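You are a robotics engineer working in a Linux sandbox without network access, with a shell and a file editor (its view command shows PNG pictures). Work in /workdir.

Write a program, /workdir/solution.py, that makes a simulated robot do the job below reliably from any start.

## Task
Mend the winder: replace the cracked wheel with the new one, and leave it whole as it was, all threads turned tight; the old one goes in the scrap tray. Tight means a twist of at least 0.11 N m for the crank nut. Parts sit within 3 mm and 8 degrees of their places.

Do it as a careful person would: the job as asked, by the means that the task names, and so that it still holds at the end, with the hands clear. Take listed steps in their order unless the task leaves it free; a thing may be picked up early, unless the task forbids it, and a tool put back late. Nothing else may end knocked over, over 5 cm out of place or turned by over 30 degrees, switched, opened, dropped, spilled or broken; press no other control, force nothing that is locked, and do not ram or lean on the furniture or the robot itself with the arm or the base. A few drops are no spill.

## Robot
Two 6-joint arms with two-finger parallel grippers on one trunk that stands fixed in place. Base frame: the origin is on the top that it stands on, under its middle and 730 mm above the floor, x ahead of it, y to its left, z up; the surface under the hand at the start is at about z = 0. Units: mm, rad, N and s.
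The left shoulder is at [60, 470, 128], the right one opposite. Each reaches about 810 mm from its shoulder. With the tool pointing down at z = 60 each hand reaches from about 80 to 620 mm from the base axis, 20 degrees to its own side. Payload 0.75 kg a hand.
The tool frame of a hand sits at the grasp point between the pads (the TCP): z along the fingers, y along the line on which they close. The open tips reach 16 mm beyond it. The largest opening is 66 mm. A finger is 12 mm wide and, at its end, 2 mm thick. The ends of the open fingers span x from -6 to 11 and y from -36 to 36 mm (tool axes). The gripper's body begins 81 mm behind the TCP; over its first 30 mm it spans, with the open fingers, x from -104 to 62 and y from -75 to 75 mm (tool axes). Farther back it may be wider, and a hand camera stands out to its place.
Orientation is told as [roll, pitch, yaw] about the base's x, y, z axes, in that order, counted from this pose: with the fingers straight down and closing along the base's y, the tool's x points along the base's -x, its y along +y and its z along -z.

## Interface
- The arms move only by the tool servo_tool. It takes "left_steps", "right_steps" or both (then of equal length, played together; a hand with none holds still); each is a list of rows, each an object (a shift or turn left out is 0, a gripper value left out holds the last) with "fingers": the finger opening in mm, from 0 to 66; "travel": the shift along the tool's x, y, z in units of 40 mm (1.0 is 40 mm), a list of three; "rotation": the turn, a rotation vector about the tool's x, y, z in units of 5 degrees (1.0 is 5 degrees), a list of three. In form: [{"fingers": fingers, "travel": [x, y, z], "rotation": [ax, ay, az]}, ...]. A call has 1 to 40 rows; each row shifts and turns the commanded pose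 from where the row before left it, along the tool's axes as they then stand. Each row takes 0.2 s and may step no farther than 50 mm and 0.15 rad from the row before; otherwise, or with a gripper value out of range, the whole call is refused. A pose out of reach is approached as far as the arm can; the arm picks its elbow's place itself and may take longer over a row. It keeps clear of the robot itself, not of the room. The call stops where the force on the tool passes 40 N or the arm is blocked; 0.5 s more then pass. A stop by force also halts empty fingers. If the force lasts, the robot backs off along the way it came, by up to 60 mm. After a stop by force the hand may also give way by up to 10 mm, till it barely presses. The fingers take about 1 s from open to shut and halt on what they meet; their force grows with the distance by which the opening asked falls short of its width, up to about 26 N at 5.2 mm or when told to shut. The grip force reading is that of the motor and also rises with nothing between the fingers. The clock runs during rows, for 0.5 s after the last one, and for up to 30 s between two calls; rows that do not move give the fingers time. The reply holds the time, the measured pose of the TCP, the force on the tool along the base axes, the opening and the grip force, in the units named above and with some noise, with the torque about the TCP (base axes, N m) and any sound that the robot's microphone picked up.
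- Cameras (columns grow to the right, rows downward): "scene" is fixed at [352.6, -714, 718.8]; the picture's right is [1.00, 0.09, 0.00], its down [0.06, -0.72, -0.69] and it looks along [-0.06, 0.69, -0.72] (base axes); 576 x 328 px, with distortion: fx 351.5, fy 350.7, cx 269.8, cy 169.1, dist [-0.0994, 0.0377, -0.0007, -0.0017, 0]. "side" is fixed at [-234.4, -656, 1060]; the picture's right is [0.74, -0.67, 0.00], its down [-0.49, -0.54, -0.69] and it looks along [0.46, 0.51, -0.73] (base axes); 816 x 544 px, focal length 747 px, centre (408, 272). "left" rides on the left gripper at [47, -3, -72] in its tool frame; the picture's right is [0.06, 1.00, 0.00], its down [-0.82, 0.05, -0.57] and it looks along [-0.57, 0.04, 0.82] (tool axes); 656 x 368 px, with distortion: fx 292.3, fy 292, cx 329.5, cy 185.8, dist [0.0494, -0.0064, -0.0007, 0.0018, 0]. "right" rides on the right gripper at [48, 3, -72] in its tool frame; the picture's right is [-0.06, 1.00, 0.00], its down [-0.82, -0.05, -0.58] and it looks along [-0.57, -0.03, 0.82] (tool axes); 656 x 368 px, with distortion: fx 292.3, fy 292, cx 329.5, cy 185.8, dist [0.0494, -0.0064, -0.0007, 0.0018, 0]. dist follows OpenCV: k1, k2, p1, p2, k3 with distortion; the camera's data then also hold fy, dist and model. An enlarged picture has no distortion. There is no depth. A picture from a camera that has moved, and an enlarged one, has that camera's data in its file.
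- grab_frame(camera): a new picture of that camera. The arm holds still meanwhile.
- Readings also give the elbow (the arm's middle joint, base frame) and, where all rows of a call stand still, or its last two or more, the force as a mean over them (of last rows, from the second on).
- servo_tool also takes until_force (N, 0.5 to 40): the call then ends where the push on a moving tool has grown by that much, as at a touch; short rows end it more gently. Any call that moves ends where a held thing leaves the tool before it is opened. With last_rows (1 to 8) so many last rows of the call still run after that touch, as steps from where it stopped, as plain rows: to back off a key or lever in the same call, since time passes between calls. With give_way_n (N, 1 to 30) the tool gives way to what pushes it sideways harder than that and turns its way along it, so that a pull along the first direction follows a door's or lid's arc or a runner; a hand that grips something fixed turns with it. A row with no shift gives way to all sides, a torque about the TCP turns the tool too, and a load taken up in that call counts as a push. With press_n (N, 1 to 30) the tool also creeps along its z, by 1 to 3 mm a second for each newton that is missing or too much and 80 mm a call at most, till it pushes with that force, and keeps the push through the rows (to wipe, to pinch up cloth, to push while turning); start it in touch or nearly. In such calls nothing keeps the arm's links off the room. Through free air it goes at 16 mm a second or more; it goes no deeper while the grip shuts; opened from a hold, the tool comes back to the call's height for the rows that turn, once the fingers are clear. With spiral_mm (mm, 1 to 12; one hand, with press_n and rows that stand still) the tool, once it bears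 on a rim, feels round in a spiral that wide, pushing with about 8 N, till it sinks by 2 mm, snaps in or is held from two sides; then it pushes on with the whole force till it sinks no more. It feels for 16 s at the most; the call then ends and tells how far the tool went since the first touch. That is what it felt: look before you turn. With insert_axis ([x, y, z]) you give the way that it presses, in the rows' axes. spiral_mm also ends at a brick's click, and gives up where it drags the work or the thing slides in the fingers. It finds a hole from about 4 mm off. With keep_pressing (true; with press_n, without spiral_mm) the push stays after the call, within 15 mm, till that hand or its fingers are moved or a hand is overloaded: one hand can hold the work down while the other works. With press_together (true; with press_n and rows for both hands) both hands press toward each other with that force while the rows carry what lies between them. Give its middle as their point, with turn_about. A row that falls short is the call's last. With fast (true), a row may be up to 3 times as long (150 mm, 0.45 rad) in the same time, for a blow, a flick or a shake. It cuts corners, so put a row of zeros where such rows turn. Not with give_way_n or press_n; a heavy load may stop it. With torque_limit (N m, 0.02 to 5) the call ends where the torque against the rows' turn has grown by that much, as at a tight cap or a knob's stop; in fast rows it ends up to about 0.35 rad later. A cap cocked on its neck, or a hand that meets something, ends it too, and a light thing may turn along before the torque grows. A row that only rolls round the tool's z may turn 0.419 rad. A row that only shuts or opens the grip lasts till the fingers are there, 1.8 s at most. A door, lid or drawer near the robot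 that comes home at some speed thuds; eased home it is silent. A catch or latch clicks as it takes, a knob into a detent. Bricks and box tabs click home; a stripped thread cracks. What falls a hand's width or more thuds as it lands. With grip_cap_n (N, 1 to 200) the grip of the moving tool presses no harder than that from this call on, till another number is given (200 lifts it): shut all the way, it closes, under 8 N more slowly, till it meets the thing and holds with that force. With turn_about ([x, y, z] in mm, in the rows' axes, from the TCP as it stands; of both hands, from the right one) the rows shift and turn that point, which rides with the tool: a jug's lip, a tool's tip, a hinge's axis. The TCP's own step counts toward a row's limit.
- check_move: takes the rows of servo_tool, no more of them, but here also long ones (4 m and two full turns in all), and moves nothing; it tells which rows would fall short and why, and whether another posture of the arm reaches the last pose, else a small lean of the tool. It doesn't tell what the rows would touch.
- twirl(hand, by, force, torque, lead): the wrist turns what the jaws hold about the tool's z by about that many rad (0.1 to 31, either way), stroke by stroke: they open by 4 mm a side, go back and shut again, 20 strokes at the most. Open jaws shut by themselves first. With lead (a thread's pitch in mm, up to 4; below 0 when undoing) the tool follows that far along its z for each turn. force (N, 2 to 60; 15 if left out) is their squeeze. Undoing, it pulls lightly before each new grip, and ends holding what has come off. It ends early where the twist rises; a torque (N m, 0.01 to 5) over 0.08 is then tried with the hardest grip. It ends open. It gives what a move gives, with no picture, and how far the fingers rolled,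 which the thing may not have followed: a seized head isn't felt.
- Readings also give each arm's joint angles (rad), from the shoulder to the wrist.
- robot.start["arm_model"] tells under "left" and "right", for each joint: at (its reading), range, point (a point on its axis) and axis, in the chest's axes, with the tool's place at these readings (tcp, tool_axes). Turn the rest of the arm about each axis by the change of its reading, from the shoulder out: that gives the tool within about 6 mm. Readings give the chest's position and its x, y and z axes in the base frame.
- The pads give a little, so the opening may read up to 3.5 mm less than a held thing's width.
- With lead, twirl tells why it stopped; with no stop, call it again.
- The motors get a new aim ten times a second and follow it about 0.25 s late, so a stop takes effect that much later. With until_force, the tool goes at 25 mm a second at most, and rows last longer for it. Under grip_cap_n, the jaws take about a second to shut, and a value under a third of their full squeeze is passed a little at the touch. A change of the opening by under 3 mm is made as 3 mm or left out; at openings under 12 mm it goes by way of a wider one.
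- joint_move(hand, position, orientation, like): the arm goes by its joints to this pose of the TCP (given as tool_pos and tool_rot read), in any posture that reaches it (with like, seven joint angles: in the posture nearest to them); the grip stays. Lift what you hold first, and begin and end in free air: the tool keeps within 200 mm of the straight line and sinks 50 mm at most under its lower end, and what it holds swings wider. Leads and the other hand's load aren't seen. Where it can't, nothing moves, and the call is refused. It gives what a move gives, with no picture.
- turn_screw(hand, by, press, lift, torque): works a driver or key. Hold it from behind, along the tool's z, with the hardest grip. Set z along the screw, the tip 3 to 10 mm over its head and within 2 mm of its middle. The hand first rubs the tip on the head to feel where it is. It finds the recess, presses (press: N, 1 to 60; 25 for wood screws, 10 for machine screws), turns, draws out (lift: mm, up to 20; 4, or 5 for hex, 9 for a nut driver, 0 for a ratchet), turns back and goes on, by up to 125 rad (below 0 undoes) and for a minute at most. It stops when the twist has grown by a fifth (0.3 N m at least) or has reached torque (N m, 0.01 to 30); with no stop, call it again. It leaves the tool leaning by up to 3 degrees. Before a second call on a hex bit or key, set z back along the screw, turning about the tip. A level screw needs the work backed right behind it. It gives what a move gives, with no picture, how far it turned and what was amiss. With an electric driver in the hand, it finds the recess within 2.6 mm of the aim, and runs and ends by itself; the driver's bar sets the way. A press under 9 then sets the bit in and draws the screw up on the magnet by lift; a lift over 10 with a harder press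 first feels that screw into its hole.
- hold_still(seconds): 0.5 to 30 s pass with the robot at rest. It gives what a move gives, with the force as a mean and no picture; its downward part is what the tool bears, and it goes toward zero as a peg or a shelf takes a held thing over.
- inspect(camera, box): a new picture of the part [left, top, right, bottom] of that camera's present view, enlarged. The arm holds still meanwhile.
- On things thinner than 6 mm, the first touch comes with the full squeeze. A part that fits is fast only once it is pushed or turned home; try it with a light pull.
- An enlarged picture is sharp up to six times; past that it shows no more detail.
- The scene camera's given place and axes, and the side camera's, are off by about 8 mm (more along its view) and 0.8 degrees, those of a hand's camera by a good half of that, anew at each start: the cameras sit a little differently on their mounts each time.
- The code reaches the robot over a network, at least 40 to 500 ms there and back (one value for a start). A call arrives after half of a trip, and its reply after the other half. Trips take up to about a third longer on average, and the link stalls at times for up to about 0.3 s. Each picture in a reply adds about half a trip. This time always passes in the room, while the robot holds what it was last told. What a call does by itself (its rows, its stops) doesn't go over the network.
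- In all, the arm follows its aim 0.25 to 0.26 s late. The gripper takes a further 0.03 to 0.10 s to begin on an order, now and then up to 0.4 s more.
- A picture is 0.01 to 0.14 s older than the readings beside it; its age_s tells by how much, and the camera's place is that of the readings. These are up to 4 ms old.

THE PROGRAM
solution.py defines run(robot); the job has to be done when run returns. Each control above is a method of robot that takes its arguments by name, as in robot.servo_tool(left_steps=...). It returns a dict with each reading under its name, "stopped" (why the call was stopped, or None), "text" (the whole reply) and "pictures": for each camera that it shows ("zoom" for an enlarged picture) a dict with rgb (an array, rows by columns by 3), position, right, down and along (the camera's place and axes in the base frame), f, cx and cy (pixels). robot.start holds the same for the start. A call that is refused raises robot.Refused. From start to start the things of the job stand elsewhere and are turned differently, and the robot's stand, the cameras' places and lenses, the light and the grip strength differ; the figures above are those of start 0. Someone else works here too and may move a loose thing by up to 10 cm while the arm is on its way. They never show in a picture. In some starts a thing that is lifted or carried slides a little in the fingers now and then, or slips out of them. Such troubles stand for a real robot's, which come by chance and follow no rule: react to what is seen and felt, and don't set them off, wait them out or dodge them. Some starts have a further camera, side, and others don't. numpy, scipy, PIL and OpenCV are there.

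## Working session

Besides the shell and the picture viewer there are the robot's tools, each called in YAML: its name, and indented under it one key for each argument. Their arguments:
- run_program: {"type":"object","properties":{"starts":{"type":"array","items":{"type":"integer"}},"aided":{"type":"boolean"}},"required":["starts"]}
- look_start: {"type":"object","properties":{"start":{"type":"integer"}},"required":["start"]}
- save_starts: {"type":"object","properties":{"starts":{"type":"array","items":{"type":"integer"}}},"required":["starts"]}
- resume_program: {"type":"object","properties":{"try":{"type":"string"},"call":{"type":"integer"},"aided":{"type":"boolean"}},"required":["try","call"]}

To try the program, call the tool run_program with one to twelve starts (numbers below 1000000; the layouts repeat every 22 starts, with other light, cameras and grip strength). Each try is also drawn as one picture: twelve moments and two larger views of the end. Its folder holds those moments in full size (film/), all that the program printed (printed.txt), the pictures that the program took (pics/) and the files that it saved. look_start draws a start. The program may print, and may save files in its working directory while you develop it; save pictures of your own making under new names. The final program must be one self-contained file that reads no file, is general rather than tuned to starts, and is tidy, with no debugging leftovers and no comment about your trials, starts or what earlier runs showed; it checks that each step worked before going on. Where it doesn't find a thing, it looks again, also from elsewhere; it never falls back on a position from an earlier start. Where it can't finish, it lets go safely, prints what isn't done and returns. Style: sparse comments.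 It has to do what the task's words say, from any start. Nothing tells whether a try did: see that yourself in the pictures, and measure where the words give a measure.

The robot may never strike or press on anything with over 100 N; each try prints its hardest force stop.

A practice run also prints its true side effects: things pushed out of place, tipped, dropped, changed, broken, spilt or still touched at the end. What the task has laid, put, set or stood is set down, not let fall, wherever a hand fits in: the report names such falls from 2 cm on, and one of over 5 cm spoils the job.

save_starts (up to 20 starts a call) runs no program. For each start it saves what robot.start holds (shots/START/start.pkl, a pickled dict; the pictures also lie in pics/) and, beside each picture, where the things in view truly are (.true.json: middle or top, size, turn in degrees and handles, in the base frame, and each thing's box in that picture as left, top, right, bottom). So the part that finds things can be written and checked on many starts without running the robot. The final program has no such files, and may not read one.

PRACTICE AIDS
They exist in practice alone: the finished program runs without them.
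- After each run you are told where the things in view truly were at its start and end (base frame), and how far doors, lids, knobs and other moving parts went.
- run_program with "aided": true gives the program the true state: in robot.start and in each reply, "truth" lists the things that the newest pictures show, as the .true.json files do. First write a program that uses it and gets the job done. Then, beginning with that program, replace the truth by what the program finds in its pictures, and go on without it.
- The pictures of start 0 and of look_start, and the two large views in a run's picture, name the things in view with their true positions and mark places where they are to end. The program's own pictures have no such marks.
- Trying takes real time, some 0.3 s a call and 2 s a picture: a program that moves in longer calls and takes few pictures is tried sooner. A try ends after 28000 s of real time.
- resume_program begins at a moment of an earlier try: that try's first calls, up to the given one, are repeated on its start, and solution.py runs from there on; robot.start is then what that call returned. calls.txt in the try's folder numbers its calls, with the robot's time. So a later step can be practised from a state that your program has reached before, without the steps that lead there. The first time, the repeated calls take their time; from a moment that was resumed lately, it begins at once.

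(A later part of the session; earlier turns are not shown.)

View /workdir/pics/a.png

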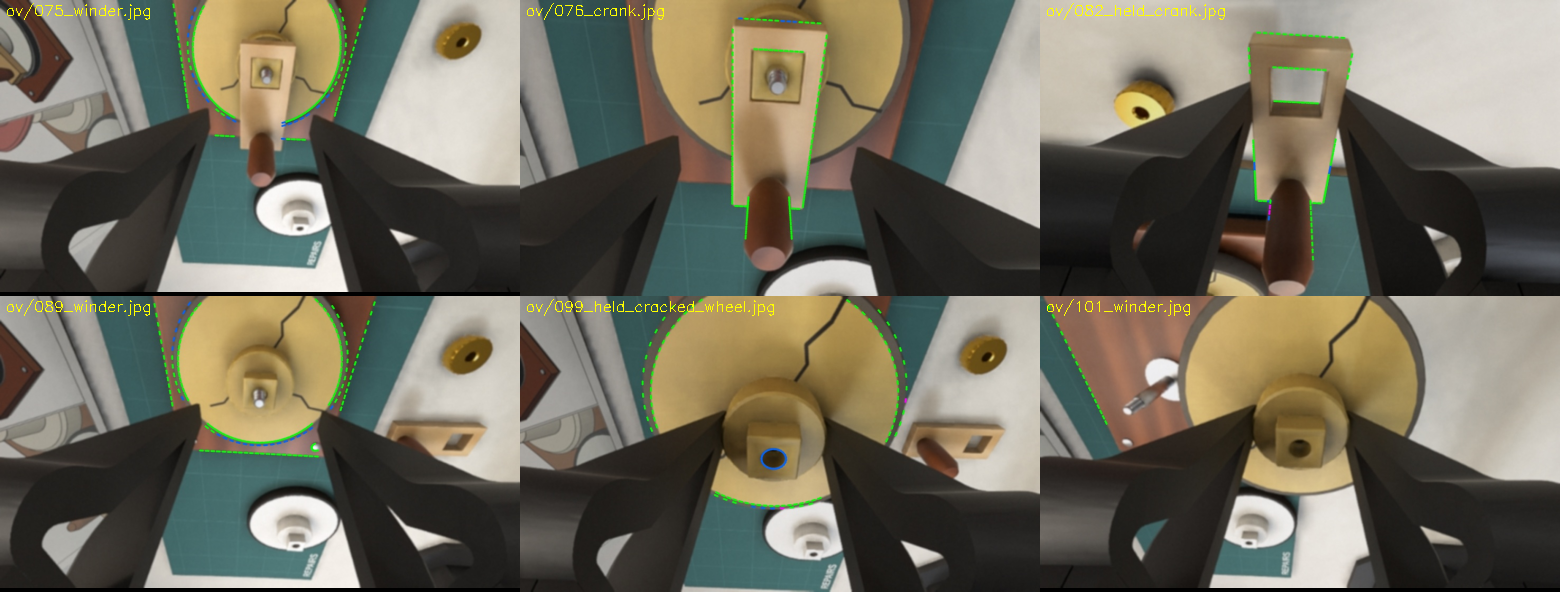

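```bash
cd /workdir && ls && wc -l src/*.py dev/*.py && cat build.sh && cat src/a_geo.py src/b_models.py
```

```text
__pycache__
build.sh
dev
pics
runs
sheet.py
shots
solution.py
src
start0
summ.py
    85 src/a_geo.py
   171 src/b_models.py
   238 src/c_vision.py
   219 src/d_arm.py
    83 src/e_world.py
   479 src/f_job.py
    24 dev/ba.py
    67 dev/base0.py
    19 dev/chroma.py
    20 dev/cur.py
    12 dev/e1.py
    30 dev/e2.py
    26 dev/m1.py
    13 dev/m2.py
    27 dev/mkstate.py
    17 dev/r1.py
    61 dev/replay.py
     1 dev/state.py
     9 dev/t1.py
    13 dev/t10.py
    13 dev/t2.py
    17 dev/t3.py
    16 dev/t4.py
    21 dev/t5.py
    23 dev/t6.py
    25 dev/t7.py
    17 dev/t8.py
    14 dev/t9.py
    41 dev/v0.py
   122 dev/v1.py
    75 dev/wrap.py
  1998 total
#!/bin/bash
# build.sh [final | resumed-script]
cd /workdir
if [ "$1" = final ]; then cat src/[a-f]_*.py | grep -v '# dev$' > solution.py
elif [ -n "$1" ]; then cat src/[a-f]_*.py dev/wrap.py dev/state.py $1 > solution.py
else cat src/[a-f]_*.py dev/wrap.py > solution.py; fi
python3 -m py_compile solution.py && wc -l solution.py
"""Replace the cracked wheel of the ball winder.

Every part is located by laying a 3-D model on the edges in a hand camera's picture.
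Looks at the winder also calibrate the arms. Units: mm and rad; a pose is a 4 x 4 matrix.
"""
from dataclasses import dataclass

import cv2
import numpy as np
from scipy.spatial.transform import Rotation


class Trouble(Exception):
    """A step did not work."""


class Dropped(Trouble):
    """The held part has left the fingers."""


# ---------------------------------------------------------------- geometry

EYE = np.eye(4)
DOWN = np.diag([-1.0, 1.0, -1.0])


def turn(vector):
    return cv2.Rodrigues(np.asarray(vector, float))[0]


def axis_angle(R):
    return Rotation.from_matrix(R).as_rotvec()


def pose(p=(0, 0, 0), R=EYE[:3, :3]):
    T = np.eye(4)
    T[:3, :3], T[:3, 3] = R, p
    return T


def flat(x=0, y=0, z=0, yaw=0):
    return pose((x, y, z), turn([0, 0, yaw]))


def inv(T):
    return pose(-T[:3, :3].T @ T[:3, 3], T[:3, :3].T)


def apply(T, points):
    return np.asarray(points, float) @ T[:3, :3].T + T[:3, 3]


def twist(d):
    return pose(d[:3], turn(d[3:]))


def between(A, B):
    D = inv(A) @ B
    return np.r_[D[:3, 3], axis_angle(D[:3, :3])]


def raised(T, height):
    return flat(z=height) @ T


def heading(T):
    return np.arctan2(T[1, 0] - T[0, 1], T[0, 0] + T[1, 1])


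def tilt(T):
    return np.arccos(np.clip(abs(T[2, 2]), 0, 1))


def wrap(angle, period=2 * np.pi):
    return (angle + period / 2) % period - period / 2


def spread(xy, z, tip, yaw):
    return np.diag(np.square([xy, xy, z, tip, tip, yaw]))


def unit(v):
    return v / (np.linalg.norm(v, axis=-1, keepdims=True) + 1e-12)


# ---------------------------------------------------------------- models of the things

# A tone is log(R/G), log(B/G) and the log of the brightness relative to the table.
PALETTE = {
    "table": (0, 0, 0), "board": (-0.4, 0, -0.8), "plate": (0.4, -0.3, -0.7),
    "red": (0.9, -0.08, -0.8), "yellow": (0.14, -0.48, -0.2), "wood": (0.18, -0.33, -0.15),
    "brass": (0.25, -0.95, -0.4), "dark": (0, 0, -1.3), "white": (0, 0, 0.1),
    "drum": (0.04, -0.08, -0.2), "blue": (-0.35, 0.35, -0.8),
}
COLOUR = {name: i for i, name in enumerate(PALETTE)}
TONES = np.array(list(PALETTE.values()), np.float32)
FAR, NEAR = -1, 1


def ring(radius, count, x=0, y=0):
    angle = (np.arange(count) + 0.5) * 2 * np.pi / count
    outward = np.c_[np.cos(angle), np.sin(angle)]
    return outward * radius + [x, y], outward


def rectangle(half_width, y0, y1, counts, margin):
    corners = np.array([[-half_width, y0], [half_width, y0], [half_width, y1], [-half_width, y1]], float)
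    points, outward = [], []
    for i in range(4):
        a, b = corners[i], corners[(i + 1) % 4]
        t = unit(b - a)
        points.append(np.linspace(a + margin * t, b - margin * t, counts[i % 2]))
        outward.append(np.tile([t[1], -t[0]], (counts[i % 2], 1)))
    return np.vstack(points), np.vstack(outward)


def edge_rows(points, outward, tangent, inside, outside=None, side=0, weight=1.0):
    rows = np.zeros((len(points), 13))
    rows[:, :3], rows[:, 3:6], rows[:, 6:9] = points, outward, tangent
    rows[:, 9:] = COLOUR[inside], COLOUR.get(outside, -1), side, weight
    return rows


class Model:
    """Solids that tell what hides what, and the edges that are sought in pictures."""

    def __init__(self):
        self.solids, self.lines, self.rods = [], [], []

    def box(self, low, high, colour, at=EYE, is_round=False):
        low, high = np.array(low, float), np.array(high, float)
        self.solids.append((at @ pose((low + high) / 2), (high - low) / 2, is_round, COLOUR[colour]))

    def cylinder(self, radius, z0, z1, colour, at=EYE):
        self.box([-radius, -radius, z0], [radius, radius, z1], colour, at, True)

    def outline(self, shape, z, inside, outside=None, side=0, weight=1.0, at=EYE):
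        points, outward = shape
        outward = np.c_[outward, np.zeros(len(points))] @ at[:3, :3].T
        points = apply(at, np.c_[points, np.full(len(points), z)])
        self.lines.append(edge_rows(points, outward, np.cross(at[:3, 2], outward), inside, outside, side, weight))

    def rod(self, r0, r1, z0, z1, colour, count, at=EYE):
        self.rods.append((r0, r1, z0, z1, colour, count, at))

    def corners(self):
        signs = np.array([(x, y, z) for x in (-1, 1) for y in (-1, 1) for z in (-1, 1)])
        return np.vstack([apply(at, signs * half) for at, half, _, _ in self.solids])

    def edges(self, eye):
        rows = list(self.lines)
        for r0, r1, z0, z1, colour, count, at in self.rods:
            x, y, z = apply(inv(at), eye)
            cosine = (r0 + (r1 - r0) * (z - z0) / (z1 - z0)) / (np.hypot(x, y) + 1e-9)
            for sign in (1, -1):
                angle = np.arctan2(y, x) + sign * np.arccos(np.clip(cosine, -1, 1))
                out = np.array([np.cos(angle), np.sin(angle), 0])
                a, b = apply(at, [out * r0 + [0, 0, z0], out * r1 + [0, 0, z1]])
                rows.append(edge_rows(np.linspace(a, b, count), at[:3, :3] @ out, unit(b - a), colour,
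                                      weight=float(abs(cosine) < 0.7)))
        return np.vstack(rows)


def board_model():
    m = Model()
    m.box([-110, -440, 0], [110, 340, 8], "board")
    return m


def winder_model(wheel=None):
    """The origin is on the table under the axle; the spindle stands toward -y."""
    m = Model()
    m.box([-65, -175, 12], [65, 75, 25], "plate")
    plate = rectangle(65, -175, 75, (26, 50), 4)
    m.outline(plate, 25, "plate", side=FAR)
    m.outline(plate, 13.8, "plate", side=NEAR, weight=0.3)
    for x in (-53.1, 53.1):
        for y in (-163, 63.1):
            m.outline(ring(3.85, 12, x, y), 27.2, "white", "plate")
    drum = pose((0, -91.6, 0))
    m.cylinder(36, 26, 44.4, "drum", drum)
    m.cylinder(15, 44, 76, "drum", drum)
    m.outline(ring(36, 60), 44.4, "drum", side=FAR, at=drum)
    spindle = pose((0, -101.9, 81.2), turn([0.52, 0, 0]))
    m.cylinder(41.8, -3, 1, "red", spindle)
    m.cylinder(19, 0, 89, "red", spindle)
    m.outline(ring(41.8, 60), -1, "red", at=spindle)
    m.rod(20.7, 17.05, 11, 84, "red", 14, spindle)
    m.cylinder(3.5, 26, STUD_TOP, "drum")
    if wheel:
        wheel_model(wheel, m, flat(z=WHEEL_SEAT))
    return m


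def wheel_model(colour, m=None, at=EYE):
    m = m or Model()
    m.cylinder(55, 0.5, 10.5, "dark", at)
    m.cylinder(51.1, 0, 12, colour, at)
    m.cylinder(20, 12, 28, colour, at)
    m.box([-9, -9, 28], [9, 9, 38], colour, at)
    m.outline(ring(51.1, 96), 12, colour, "dark", at=at)
    m.outline(ring(55, 64), 10.2, "dark", side=FAR, weight=0.3, at=at)
    if at is EYE:
        m.outline(ring(4.2, 24), 38, "dark", colour)
    return m


def crank_model():
    """The origin is under the middle of the square hole; the handle stands toward +y."""
    m = Model()
    for x0, y0, x1, y1 in ((-16, -17, 16, -9.5), (-16, 9.5, 16, 60), (-16, -10, -9.5, 10), (9.5, -10, 16, 10)):
        m.box([x0, y0, 0], [x1, y1, 10], "wood")
    points, outward = rectangle(9.5, -9.5, 9.5, (10, 10), 1.5)
    for shape in (rectangle(16, -17, 60, (14, 30), 2), (points, -outward)):
        m.outline(shape, 9.7, "wood", side=FAR)
        m.outline(shape, 0.3, "wood", side=NEAR)
    handle = pose((0, 49.5, 0))
    m.cylinder(8.6, 10, 52, "plate", handle)
    m.rod(8.6, 8.6, 18, 42, "plate", 10, handle)
    return m


def nut_model():
    m = Model()
    m.cylinder(12.3, 0, 14, "brass")
    m.outline(ring(12.05, 64), 14, "brass", "brass")
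    m.outline(ring(4.0, 32), 14, "brass", "brass")
    return m


def tray_model():
    m = Model()
    m.box([-79, -79, 0], [79, 79, 29], "blue")
    m.outline(rectangle(80, -80, 80, (24, 24), 14), 29, "blue", side=FAR)
    m.outline(rectangle(78, -78, 78, (24, 24), 14), 1, "blue", side=NEAR, weight=0.3)
    return m


def finger_model(gap):
    m = Model()
    for sign in (1, -1):
        for a, b, outward, count in (((6.5, 0, 16), (-0.2, 0, 16), (0, -1, 0), 10),
                                     ((8.47, 2.28, 14.2), (13.85, 15.29, -14), (1, 0, 0), 20),
                                     ((-2.32, 0.15, 14.2), (-12.38, 2.89, -14), (0, -1, 0), 20)):
            a, b = (np.add([a, b], [0, gap / 2, 0])) * [1, sign, 1]
            m.lines.append(edge_rows(np.linspace(a, b, count), np.multiply(outward, [1, sign, 1]),
                                     unit(b - a), "dark", "table"))
    return m


FINGER_OUTLINE = np.array([(8.1, 0, 16), (8.1, 1.5, 16), (14.8, 17.6, -19), (15.5, 110, -19),
                           (-40, 110, -60), (-29, 7, -60), (-1.7, 0, 16)])
BOARD_TOP, TRAY_FLOOR, PLATE_TOP = 8, 12, 26
WHEEL_SEAT, CRANK_SEAT, BOSS_TOP, NUT_SEAT, THREAD_END, STUD_TOP = 30, 58, 68, 69, 75, 80
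```

```bash
cd /workdir && cat src/c_vision.py src/d_arm.py
```

```text
# ---------------------------------------------------------------- vision

def tone(rgb):
    level = np.log(rgb + 8)
    return np.stack([level[..., 0] - level[..., 1], level[..., 2] - level[..., 1], level.mean(-1)], -1)


class View:
    def __init__(self, picture):
        self.rgb = cv2.GaussianBlur(picture["rgb"].astype(np.float32), (0, 0), 0.7)
        self.size = np.array(self.rgb.shape[1::-1])
        axes = np.array([picture["right"], picture["down"], picture["along"]]).T
        self.told = pose(picture["position"], Rotation.from_matrix(axes).as_matrix())
        self.focal = np.array([picture["f"], picture.get("fy", picture["f"])])
        self.centre = np.array([picture["cx"], picture["cy"]]) - 0.5
        self.dist = np.array(picture.get("dist", np.zeros(5)), float)
        self.clear = np.ones(self.rgb.shape[:2], np.float32)
        self.tones = tone(cv2.GaussianBlur(self.rgb, (0, 0), 0.8))
        self.tones[..., 2] -= np.percentile(self.tones[..., 2], 92)

    def project(self, points):
        n = points[..., :2] / np.maximum(points[..., 2:], 1e-3)
        if self.dist.any():
            k1, k2, p1, p2 = self.dist[:4]
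            x, y = n[..., 0], n[..., 1]
            r = np.minimum(x * x + y * y, 3)
            gain = 1 + k1 * r + k2 * r * r
            n = np.stack([x * gain + 2 * p1 * x * y + p2 * (r + 2 * x * x),
                          y * gain + p1 * (r + 2 * y * y) + 2 * p2 * x * y], -1)
        return n * self.focal + self.centre

    def rays(self, pixels):
        rays = np.c_[(pixels - self.centre) / self.focal, np.ones(len(pixels))]
        for _ in range(5 if self.dist.any() else 0):
            rays[:, :2] += (pixels - self.project(rays)) / self.focal
        return rays

    def hide_fingers(self, mount, gap):
        cover = np.zeros(self.clear.shape, np.uint8)
        for sign in (1, -1):
            corners = apply(inv(mount), (FINGER_OUTLINE + [0, gap / 2, 0]) * [1, sign, 1])
            points = np.vstack([np.linspace(a, b, 8) for a, b in zip(corners, np.roll(corners, -1, 0))])
            cv2.fillPoly(cover, [np.clip(self.project(points), -9999, 9999).round().astype(np.int32)], 1)
        self.clear = 1 - cv2.dilate(cover, np.ones((11, 11))).astype(np.float32)

    def from_above(self, at, half_size, step):
        """The tones on the x-y plane of `at` (camera frame), and where that plane is seen."""
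        line = np.arange(-round(half_size / step), round(half_size / step) + 1) * step
        points = apply(at, np.stack([*np.meshgrid(line, line), np.zeros((len(line),) * 2)], -1))
        pixels = np.clip(self.project(points), -99, 9999)
        return sample(self.tones, pixels), sample(self.clear, pixels) * (points[..., 2] > 10), line


def sample(image, pixels):
    pixels = pixels.astype(np.float32)
    return cv2.remap(image, pixels[..., 0], pixels[..., 1], cv2.INTER_LINEAR)


def likeness(tones, colour):
    """How well the hue matches, from 0 to 1."""
    hue = np.array(PALETTE[colour][:2], np.float32)
    size = np.linalg.norm(hue)
    if size < 0.1:
        return np.exp(-np.square(tones[..., :2] / 0.16).sum(-1) / 2)
    along = tones[..., :2] @ hue / size
    across = tones[..., 0] * hue[1] / size - tones[..., 1] * hue[0] / size
    return np.clip(along / size * 3 - 1, 0, 1) * np.exp(-np.square(across / (0.06 + 0.16 * size)) / 2)


def cast(scene, rays):
    """Depth and colour of what each ray meets; a scene is a list of (model, pose in the camera)."""
    depth, colour = np.full(len(rays), np.inf), np.full(len(rays), COLOUR["table"])
    for model, T in scene:
        for at, half, is_round, paint in model.solids:
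            M = inv(T @ at)
            eye, d = M[:3, 3], rays @ M[:3, :3].T
            d[np.abs(d) < 1e-9] = 1e-9
            a, b = (-half - eye) / d, (half - eye) / d
            enter, leave = np.minimum(a, b).max(1), np.maximum(a, b).min(1)
            if is_round:
                A, B = np.square(d[:, :2]).sum(1), d[:, :2] @ eye[:2]
                root = np.sqrt(np.maximum(B * B - A * (eye[:2] @ eye[:2] - half[0] ** 2), 0))
                enter, leave = np.maximum(enter, (-B - root) / A), np.minimum(leave, (root - B) / A)
            hit = (enter < leave) & (enter > 0) & (enter < depth)
            depth[hit], colour[hit] = enter[hit], paint
    return depth, colour


def visible_edges(view, model, T, others):
    rows = model.edges(inv(T)[:3, 3])
    points, outward = apply(T, rows[:, :3]), rows[:, 3:6] @ T[:3, :3].T
    pixels = view.project(points)
    tangent = unit(view.project(points + 0.1 * rows[:, 6:9] @ T[:3, :3].T) - pixels)
    normal = tangent[:, ::-1] * [1, -1]
    normal *= np.sign(((view.project(points + 0.1 * outward) - pixels) * normal).sum(1))[:, None]
    keep = (points[:, 2] > 20) & (pixels > 5).all(1) & (pixels < view.size - 6).all(1)
    keep &= (rows[:, 11] * (outward * points).sum(1) <= 0) & (rows[:, 12] > 0)
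    pixels = np.clip(pixels, 0, view.size)
    keep &= sample(view.clear, pixels[None])[0] > 0.5
    scene = [(model, T), *others]
    probe = max(3, 1.0 * view.focal[0] / np.median(points[:, 2]))
    inner_depth, _ = cast(scene, view.rays(pixels - probe * normal))
    outer_depth, behind = cast(scene, view.rays(pixels + probe * normal))
    keep &= np.minimum(inner_depth, outer_depth) > points[:, 2] * (1 - 4 * probe / view.focal[0]) - 3
    step = TONES[np.where(rows[:, 10] < 0, behind, rows[:, 10]).astype(int)] - TONES[rows[:, 9].astype(int)]
    contrast = step * [1, 1, 0.12]
    strength = (contrast * step).sum(1)
    shiny = rows[:, 9] == rows[:, 10]
    keep &= shiny | (strength > 0.015)
    return rows[keep], pixels[keep], normal[keep], contrast[keep] / (strength[keep, None] + 1e-9)


def seek_edges(view, pixels, normal, contrast, reach):
    """How far along each normal the expected step in tone (any step, if none is given) lies."""
    offsets = np.arange(-reach - 3, reach + 3.01, 0.5)
    line = pixels[:, None] + offsets[None, :, None] * normal[:, None]
    sideways = (normal[:, ::-1] * [1, -1])[:, None]
    profile = sum(sample(view.rgb, line + k * sideways) for k in (-1.2, 0, 1.2)) / 3
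    tones = tone(profile)
    step = (tones[:, 9:-3] + tones[:, 10:-2] - tones[:, 2:-10] - tones[:, 3:-9]) / 2
    rise = np.where(contrast.any(1, keepdims=True), (step * contrast[:, None]).sum(-1),
                    np.linalg.norm(step * [2.5, 2.5, 2], axis=-1))
    offsets = offsets[6:-6]
    peak = np.zeros(rise.shape, bool)
    peak[:, 1:-1] = (rise[:, 1:-1] >= rise[:, :-2]) & (rise[:, 1:-1] >= rise[:, 2:])
    score = peak * np.minimum(rise, 1) * (1 - 0.5 * (offsets / reach) ** 2)
    i, j = np.arange(len(pixels)), score.argmax(1)
    ramp = profile[i[:, None], j[:, None] + np.arange(13)]
    first = ramp[:, :2].mean(1, keepdims=True)
    change = ramp[:, -2:].mean(1, keepdims=True) - first
    part = np.clip(((ramp - first) * change).sum(-1) / (np.square(change).sum(-1) + 1e-6), 0, 1)
    return offsets[j] + np.clip((0.5 - part).sum(1) / 2, -1.5, 1.5), (score[i, j] > 0) & (rise[i, j] > 0.25)


@dataclass
class Fit:
    pose: np.ndarray
    cov: np.ndarray
    count: int = 0
    share: float = 0.0


def fit_edges(view, model, expected, cov, others=(), start=None, reach=5):
    """The model's pose in the camera that best suits both its edges and what was expected."""
    T = expected if start is None else start
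    reach = max(reach * view.focal[0] / np.linalg.norm(T[:3, 3]), 8)
    prior = np.linalg.inv(cov)
    nudges = [(twist(axis * h), h) for axis, h in zip(np.eye(6), [1e-2] * 3 + [1e-4] * 3)]
    for span in [r for r in (40, 28, 20, 12, 8, 5) if r <= reach] + [3.5, 3]:
        rows, pixels, normal, contrast = visible_edges(view, model, T, others)
        if len(rows) < 12:
            return Fit(expected, cov)
        offset, found = seek_edges(view, pixels, normal, contrast, span)
        goal = pixels + offset[:, None] * normal

        def misses(at):
            return ((goal - view.project(apply(at, rows[:, :3]))) * normal).sum(1)

        for i in range(4):
            miss = misses(T)
            slope = np.stack([(miss - misses(T @ nudge)) / h for nudge, h in nudges], 1)
            scale = max(span / (2 + i), 0.8)
            weight = found * rows[:, 12] / (1 + (miss / scale) ** 2) ** 2 / (1.5 * scale) ** 2
            information = slope.T @ (slope * weight[:, None]) + prior
            T = T @ twist(np.linalg.solve(information, slope.T @ (weight * miss) - prior @ between(expected, T)))
    good = found & (np.abs(miss) < 1.3 + view.focal[0] / 1500)
    return Fit(T, np.linalg.inv(information), int(good.sum()), float(np.average(good, weights=rows[:, 12])))


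def best_fit(view, model, expected, cov, others, reach, starts=()):
    """Fit from the expected pose; unless that is plainly right, from other starts as well."""
    fits = []
    for start in [*starts, expected] + [expected @ flat(*xy) for xy in ring(0.8 * reach, 5)[0]]:
        fits.append(fit_edges(view, model, expected, cov, others, start, reach))
        if fits[-1].share > 0.85:
            break
    return max(fits, key=lambda fit: fit.count * fit.share)


def match_patterns(views, patterns, centre, half_size, yaws, step=2.5, count=3):
    """The best places (x, y, yaw) for flat patterns of tone, seen in (view, camera pose) pairs."""
    scores = 0
    for view, camera in views:
        for height, size, feature, shape in patterns:
            tones, seen, line = view.from_above(inv(camera) @ flat(*centre, height), half_size + size, step)
            image = (feature(tones) * seen).astype(np.float32)
            n = round(size / step)
            x, y = np.meshgrid(*[np.arange(-n, n + 1) * step] * 2)
            layers = []
            for yaw in yaws:
                kernel = shape(x * np.cos(yaw) + y * np.sin(yaw), y * np.cos(yaw) - x * np.sin(yaw)).astype(np.float32)
                kernel /= np.where(kernel < 0, max(-kernel[kernel < 0].sum(), 1), kernel[kernel > 0].sum())
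                layers.append(cv2.filter2D(image, -1, kernel))
            middle, m = len(line) // 2, int(half_size / step)
            scores = scores + np.array(layers)[:, middle - m:middle + m + 1, middle - m:middle + m + 1]
    line = np.arange(-m, m + 1) * step
    places = []
    for _ in range(count):
        k, i, j = np.unravel_index(scores.argmax(), scores.shape)
        places.append((scores[k, i, j], centre[0] + line[j], centre[1] + line[i], yaws[k]))
        scores[:, max(i - 8, 0):i + 9, max(j - 8, 0):j + 9] = -9
    return places


def disc(inner, outer, gap=3):
    return lambda x, y: 1.0 * (np.hypot(x, y) < inner) - (abs(np.hypot(x, y) - (inner + gap + outer) / 2)
                                                         < (outer - inner - gap) / 2)


def slab(half_width, y0, y1, border):
    def shape(x, y):
        beyond = np.maximum(abs(x) - half_width, np.maximum(y0 - y, y - y1))
        return 1.0 * (beyond < 0) - ((beyond > 3) & (beyond < border))
    return shape


def hue_of(*colours):
    return lambda tones: np.max([likeness(tones, colour) for colour in colours], 0)


def boss_yaw(view, wheel):
    """How far the square boss is turned in the wheel's frame (camera pose), and how clear that is."""
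    step = 0.15
    tones, seen, line = view.from_above(wheel @ flat(z=37.7), 14, step)
    image = cv2.GaussianBlur(tones[..., 2], (0, 0), 1.2)
    gx, gy = cv2.Scharr(image, -1, 1, 0) * seen, cv2.Scharr(image, -1, 0, 1) * seen
    yaws = np.radians(np.arange(0, 360))
    out = np.c_[np.cos(yaws), np.sin(yaws)]
    sides = []
    for half in np.arange(8, 10.1, 0.25):
        points = half * out[:, None] + np.linspace(-7, 7, 29)[None, :, None] * (out[:, ::-1] * [-1, 1])[:, None]
        pixels = (points - line[0]) / step
        sides.append(np.abs(np.median(sample(gx, pixels) * out[:, :1] + sample(gy, pixels) * out[:, 1:], 1)))
    score = np.sqrt(np.max(sides, 0)).reshape(4, 90).sum(0)
    score = score + np.roll(score, 1) + np.roll(score, -1)
    return wrap(yaws[score.argmax()], np.pi / 2), score.max() / (np.median(score) + 1e-9)


# ---------------------------------------------------------------- arms

JOINTS = [0, 1, 3, 4, 5, 6]
TOOL_LENGTH = 200
EASY_REACH = 560
# Calibration of an arm: joint offsets, sag of the joints, shift of the base, pose of the camera's mount.
CALIBRATION_SPREAD = np.r_[[0.015] * 3, [0.04] * 3, [0.008] * 6, [3.0] * 3, [0.3] * 3, [0.007] * 3]


def tool_pose(position, yaw, lean=(0, 0)):
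    """The tool pointing down; `lean` is how far its back end tips toward x and y."""
    return pose(position, turn([-lean[1], lean[0], 0]) @ turn([0, 0, yaw]) @ DOWN)


class Arm:
    def __init__(self, robot, name):
        self.robot, self.name = robot, name
        start = robot.start
        model = start["arm_model"][name]
        chest = pose(start["chest position"], np.array(start["chest axes"]).T)
        self.home = np.array(model["at"])[JOINTS]
        self.limits = np.array(model["range"])[JOINTS]
        self.pivots = apply(chest, np.array(model["point"])[JOINTS])
        self.axes = unit(np.array(model["axis"])[JOINTS] @ chest[:3, :3].T)
        self.home_tool = chest @ pose(model["tcp"], Rotation.from_matrix(np.array(model["tool_axes"]).T).as_matrix())
        self.shoulder = self.pivots[1]
        self.side = np.sign(self.shoulder[1])
        self.calibration = np.zeros(len(CALIBRATION_SPREAD))
        # A joint trails its command by an offset, plus or minus its play.
        self.lag = np.array([[0, -0.016, -0.013, 0, 0, 0], [0.005, 0.0125, 0.0055, 0.0045, 0.005, 0.006]]).T
        self.lag_cov = np.tile(np.diag([0.004, 0.0015]) ** 2, (6, 1, 1))
        self.held, self.grip = None, EYE
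        self.read(start)
        self.mount = inv(self.told) @ View(start["pictures"][name]).told
        self.lose_command()

    def chain(self, q):
        """The tool's pose as the robot would read it, and its Jacobian."""
        T, axes, pivots = EYE, [], []
        for axis, pivot, angle in zip(self.axes, self.pivots, q - self.home):
            axes.append(T[:3, :3] @ axis)
            pivots.append(apply(T, pivot))
            R = turn(axis * angle)
            T = T @ pose(pivot - R @ pivot, R)
        T = T @ self.home_tool
        return T, np.vstack([np.cross(axes, T[:3, 3] - np.array(pivots)).T, np.array(axes).T])

    def tool(self, q=None, calibration=None):
        """The tool's true pose."""
        q = self.q if q is None else q
        c = self.calibration if calibration is None else calibration
        return pose(c[12:15]) @ self.chain(q + c[:6] + c[6:12] * self.chain(q)[1][2] / 300)[0]

    def camera_mount(self, calibration=None):
        return twist((self.calibration if calibration is None else calibration)[15:]) @ self.mount

    def camera(self, calibration=None):
        return self.tool(calibration=calibration) @ self.camera_mount(calibration)

    def solve(self, goal, q, forward):
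        scale = np.r_[1, 1, 1, 200, 200, 200]
        for _ in range(40):
            T = forward(q)
            error = np.r_[goal[:3, 3] - T[:3, 3], axis_angle(goal[:3, :3] @ T[:3, :3].T)] * scale
            if np.abs(error).max() < 0.02:
                break
            slope = self.chain(q)[1] * scale[:, None]
            step = np.linalg.solve(slope.T @ slope + 4 * np.eye(6), slope.T @ error)
            q = np.clip(q + step * min(1, 0.3 / np.abs(step).max()), *self.limits.T)
        return q, np.abs(error).max()

    def read(self, reply):
        self.reply = reply
        told = pose(reply[self.name + "_tool_pos"],
                    Rotation.from_euler("xyz", reply[self.name + "_tool_rot"]).as_matrix() @ DOWN)
        self.told = told
        self.q = self.solve(told, np.array(reply[self.name + "_joint angles"])[JOINTS], lambda q: self.chain(q)[0])[0]
        self.gap = reply[self.name + "_finger_gap"]

    def lose_command(self):
        """After a call that moved by itself, the commanded pose can only be guessed."""
        self.command = self.chain(self.q + self.lag[:, 0])[0]
        self.lag_cov[:, 0, 0] += self.lag[:, 1] ** 2
        self.in_step = False

    def regain_command(self):
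        if self.in_step:
            return
        self.command = self.chain(self.q + self.lag[:, 0])[0]
        angles = Rotation.from_matrix(self.command[:3, :3] @ DOWN).as_euler("xyz")
        self.read(self.robot.joint_move(hand=self.name, position=self.command[:3, 3].tolist(),
                                        orientation=angles.tolist(), like=self.reply[self.name + "_joint angles"]))
        self.lag[:, 0] = [0, -0.016, -0.013, 0, 0, 0]
        self.lag_cov[:, 0, 0] = 0.004 ** 2
        self.in_step = True

    def servo(self, rows, **options):
        reply = self.robot.servo_tool(**{self.name + "_steps": rows}, **options)
        self.read(reply)
        cut_short = bool(reply["stopped"]) or "out of reach" in reply["text"]
        if cut_short or options:
            self.lose_command()
        if self.held and self.gap < 5:
            raise Dropped(f"the {self.held.name} slipped out of the fingers")
        return not cut_short

    def rows_to(self, target):
        origin, change, rows = self.command, between(self.command, target), []
        count = int(max(np.linalg.norm(change[:3]) / 48, np.linalg.norm(change[3:]) / 0.145)) + 1
        for i in range(1, count + 1):
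            there = origin @ twist(change * i / count)
            step = between(self.command, there)
            rows.append({"travel": (step[:3] / 40).tolist(), "rotation": (np.degrees(step[3:]) / 5).tolist()})
            self.command = there
        return rows

    def follow(self, path, learn=True):
        """Take the joints along the path, leading each one by its lag."""
        rows, mark, way = [], self.q.copy(), np.zeros(6)
        for q in path:
            moved = np.abs(q - mark) > 0.0012
            way[moved], mark[moved] = np.sign(q - mark)[moved], q[moved]
            rows += self.rows_to(self.chain(q + self.lag[:, 0] + way * self.lag[:, 1])[0])
        rows.append({})
        before = self.q
        for i in range(0, len(rows), 40):
            if not self.servo(rows[i:i + 40]):
                return False
        self.lag_cov[:, 0, 0] += 0.0007 ** 2 + (0.004 * np.linalg.norm((self.q - before)[:3])) ** 2
        for j in np.nonzero(learn * (way * (self.q - before) > 0.002))[0]:
            h = np.array([1, way[j]])
            gain = self.lag_cov[j] @ h / (h @ self.lag_cov[j] @ h + 0.003 ** 2)
            self.lag[j] += gain * np.clip(path[-1][j] - self.q[j], -0.015, 0.015)
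            self.lag_cov[j] -= np.outer(gain, h @ self.lag_cov[j])
        return True

    def unpack(self, T):
        """Position, yaw and lean, with the yaw in the range that this wrist covers."""
        back = -T[:3, 2]
        lean = unit(back[:2]) * np.arccos(np.clip(back[2], -1, 1))
        yaw = heading(pose(R=turn([lean[1], -lean[0], 0]) @ T[:3, :3] @ DOWN))
        middle = np.arctan2(*(T[1::-1, 3] - self.shoulder[1::-1]))
        return np.r_[T[:3, 3], middle + wrap(yaw - middle), lean]

    def path(self, goals, pace):
        q, here, path = self.q, self.unpack(self.tool()), []
        for goal in goals:
            there = self.unpack(goal)
            change = there - here
            count = int(max(np.linalg.norm(change[:3]) / pace, np.linalg.norm(change[3:]) / 0.11)) + 1
            for point in np.linspace(here, there, count + 1)[1:]:
                q, error = self.solve(tool_pose(point[:3], point[3], point[4:]), q, self.tool)
                if error > 3:
                    raise Trouble(f"the {self.name} hand cannot reach {point[:3].round()}")
                path.append(q)
            here = there
        return path

    def glide(self, *goals, pace=20, learn=True):
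        self.regain_command()
        return self.follow(self.path(goals, pace), learn)

    def settle(self, goal, across=0.8, upright=1.5, point=(0, 0, 12), tries=7, pace=8):
        """Move until a point of the tool is within these distances of where the goal puts it."""
        for _ in range(tries):
            error = apply(goal, point) - apply(self.tool(), point)
            if (np.hypot(*error[:2]) < across and abs(error[2]) < upright
                    and np.linalg.norm(between(self.tool(), goal)[3:]) < 0.03):
                return True
            self.glide(goal, pace=pace)
        return False

    def eased(self, T):
        """The pose, leaned toward the shoulder as far as is needed to reach it with a bent elbow."""
        point = self.unpack(T)
        toward = unit(self.shoulder[:2] - point[:2])
        while self.stretch(T) > EASY_REACH + 15 and np.linalg.norm(point[4:]) < 0.9:
            point[4:] += 0.02 * toward
            T = tool_pose(point[:3], point[3], point[4:])
        return T

    def stretch(self, T):
        return np.linalg.norm(apply(T, [0, 0, -TOOL_LENGTH]) - self.shoulder)

    def fingers(self, opening):
        self.servo([{"fingers": float(opening)}, {}])

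    def roll(self, angle, rise=0.0, rate=0.41, **options):
        """Turn the tool about its own axis, anticlockwise as seen from above."""
        count = int(abs(angle) / rate) + 1
        row = {"rotation": [0, 0, -np.degrees(angle / count) / 5], "travel": [0, 0, -rise / count / 40]}
        self.command = self.command @ flat(z=-rise, yaw=-angle)
        return self.servo([row] * count + [{}], **options)

    def picture(self, box=None):
        if box is None:
            reply = self.robot.grab_frame(camera=self.name)
        else:
            reply = self.robot.inspect(camera=self.name, box=[int(v) for v in box])
        if self.name + "_tool_pos" in reply:
            self.read(reply)
        view = View(reply["pictures"][self.name if box is None else "zoom"])
        view.hide_fingers(self.camera_mount(), self.gap)
        return view

    def find_mount(self):
        """Measure where the camera sits on the hand by the outline of the fingers."""
        view = self.picture((120, 50, 540, 286))
        view.clear[:] = 1
        expected = inv(view.told) @ self.told
        fits = [fit_edges(view, finger_model(self.gap), expected, spread(6, 6, 0.003, 0.003),
                          start=expected @ flat(x, y), reach=6) for x in (-7, 0, 7) for y in (-5, 0, 5)]
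        best = max(fits, key=lambda fit: fit.count)
        report('mount', best); say('mount', inv(expected)[:3, 3], inv(best.pose)[:3, 3])  # dev
        if best.share > 0.7:
            self.mount = inv(best.pose)
        return best.share > 0.7
```

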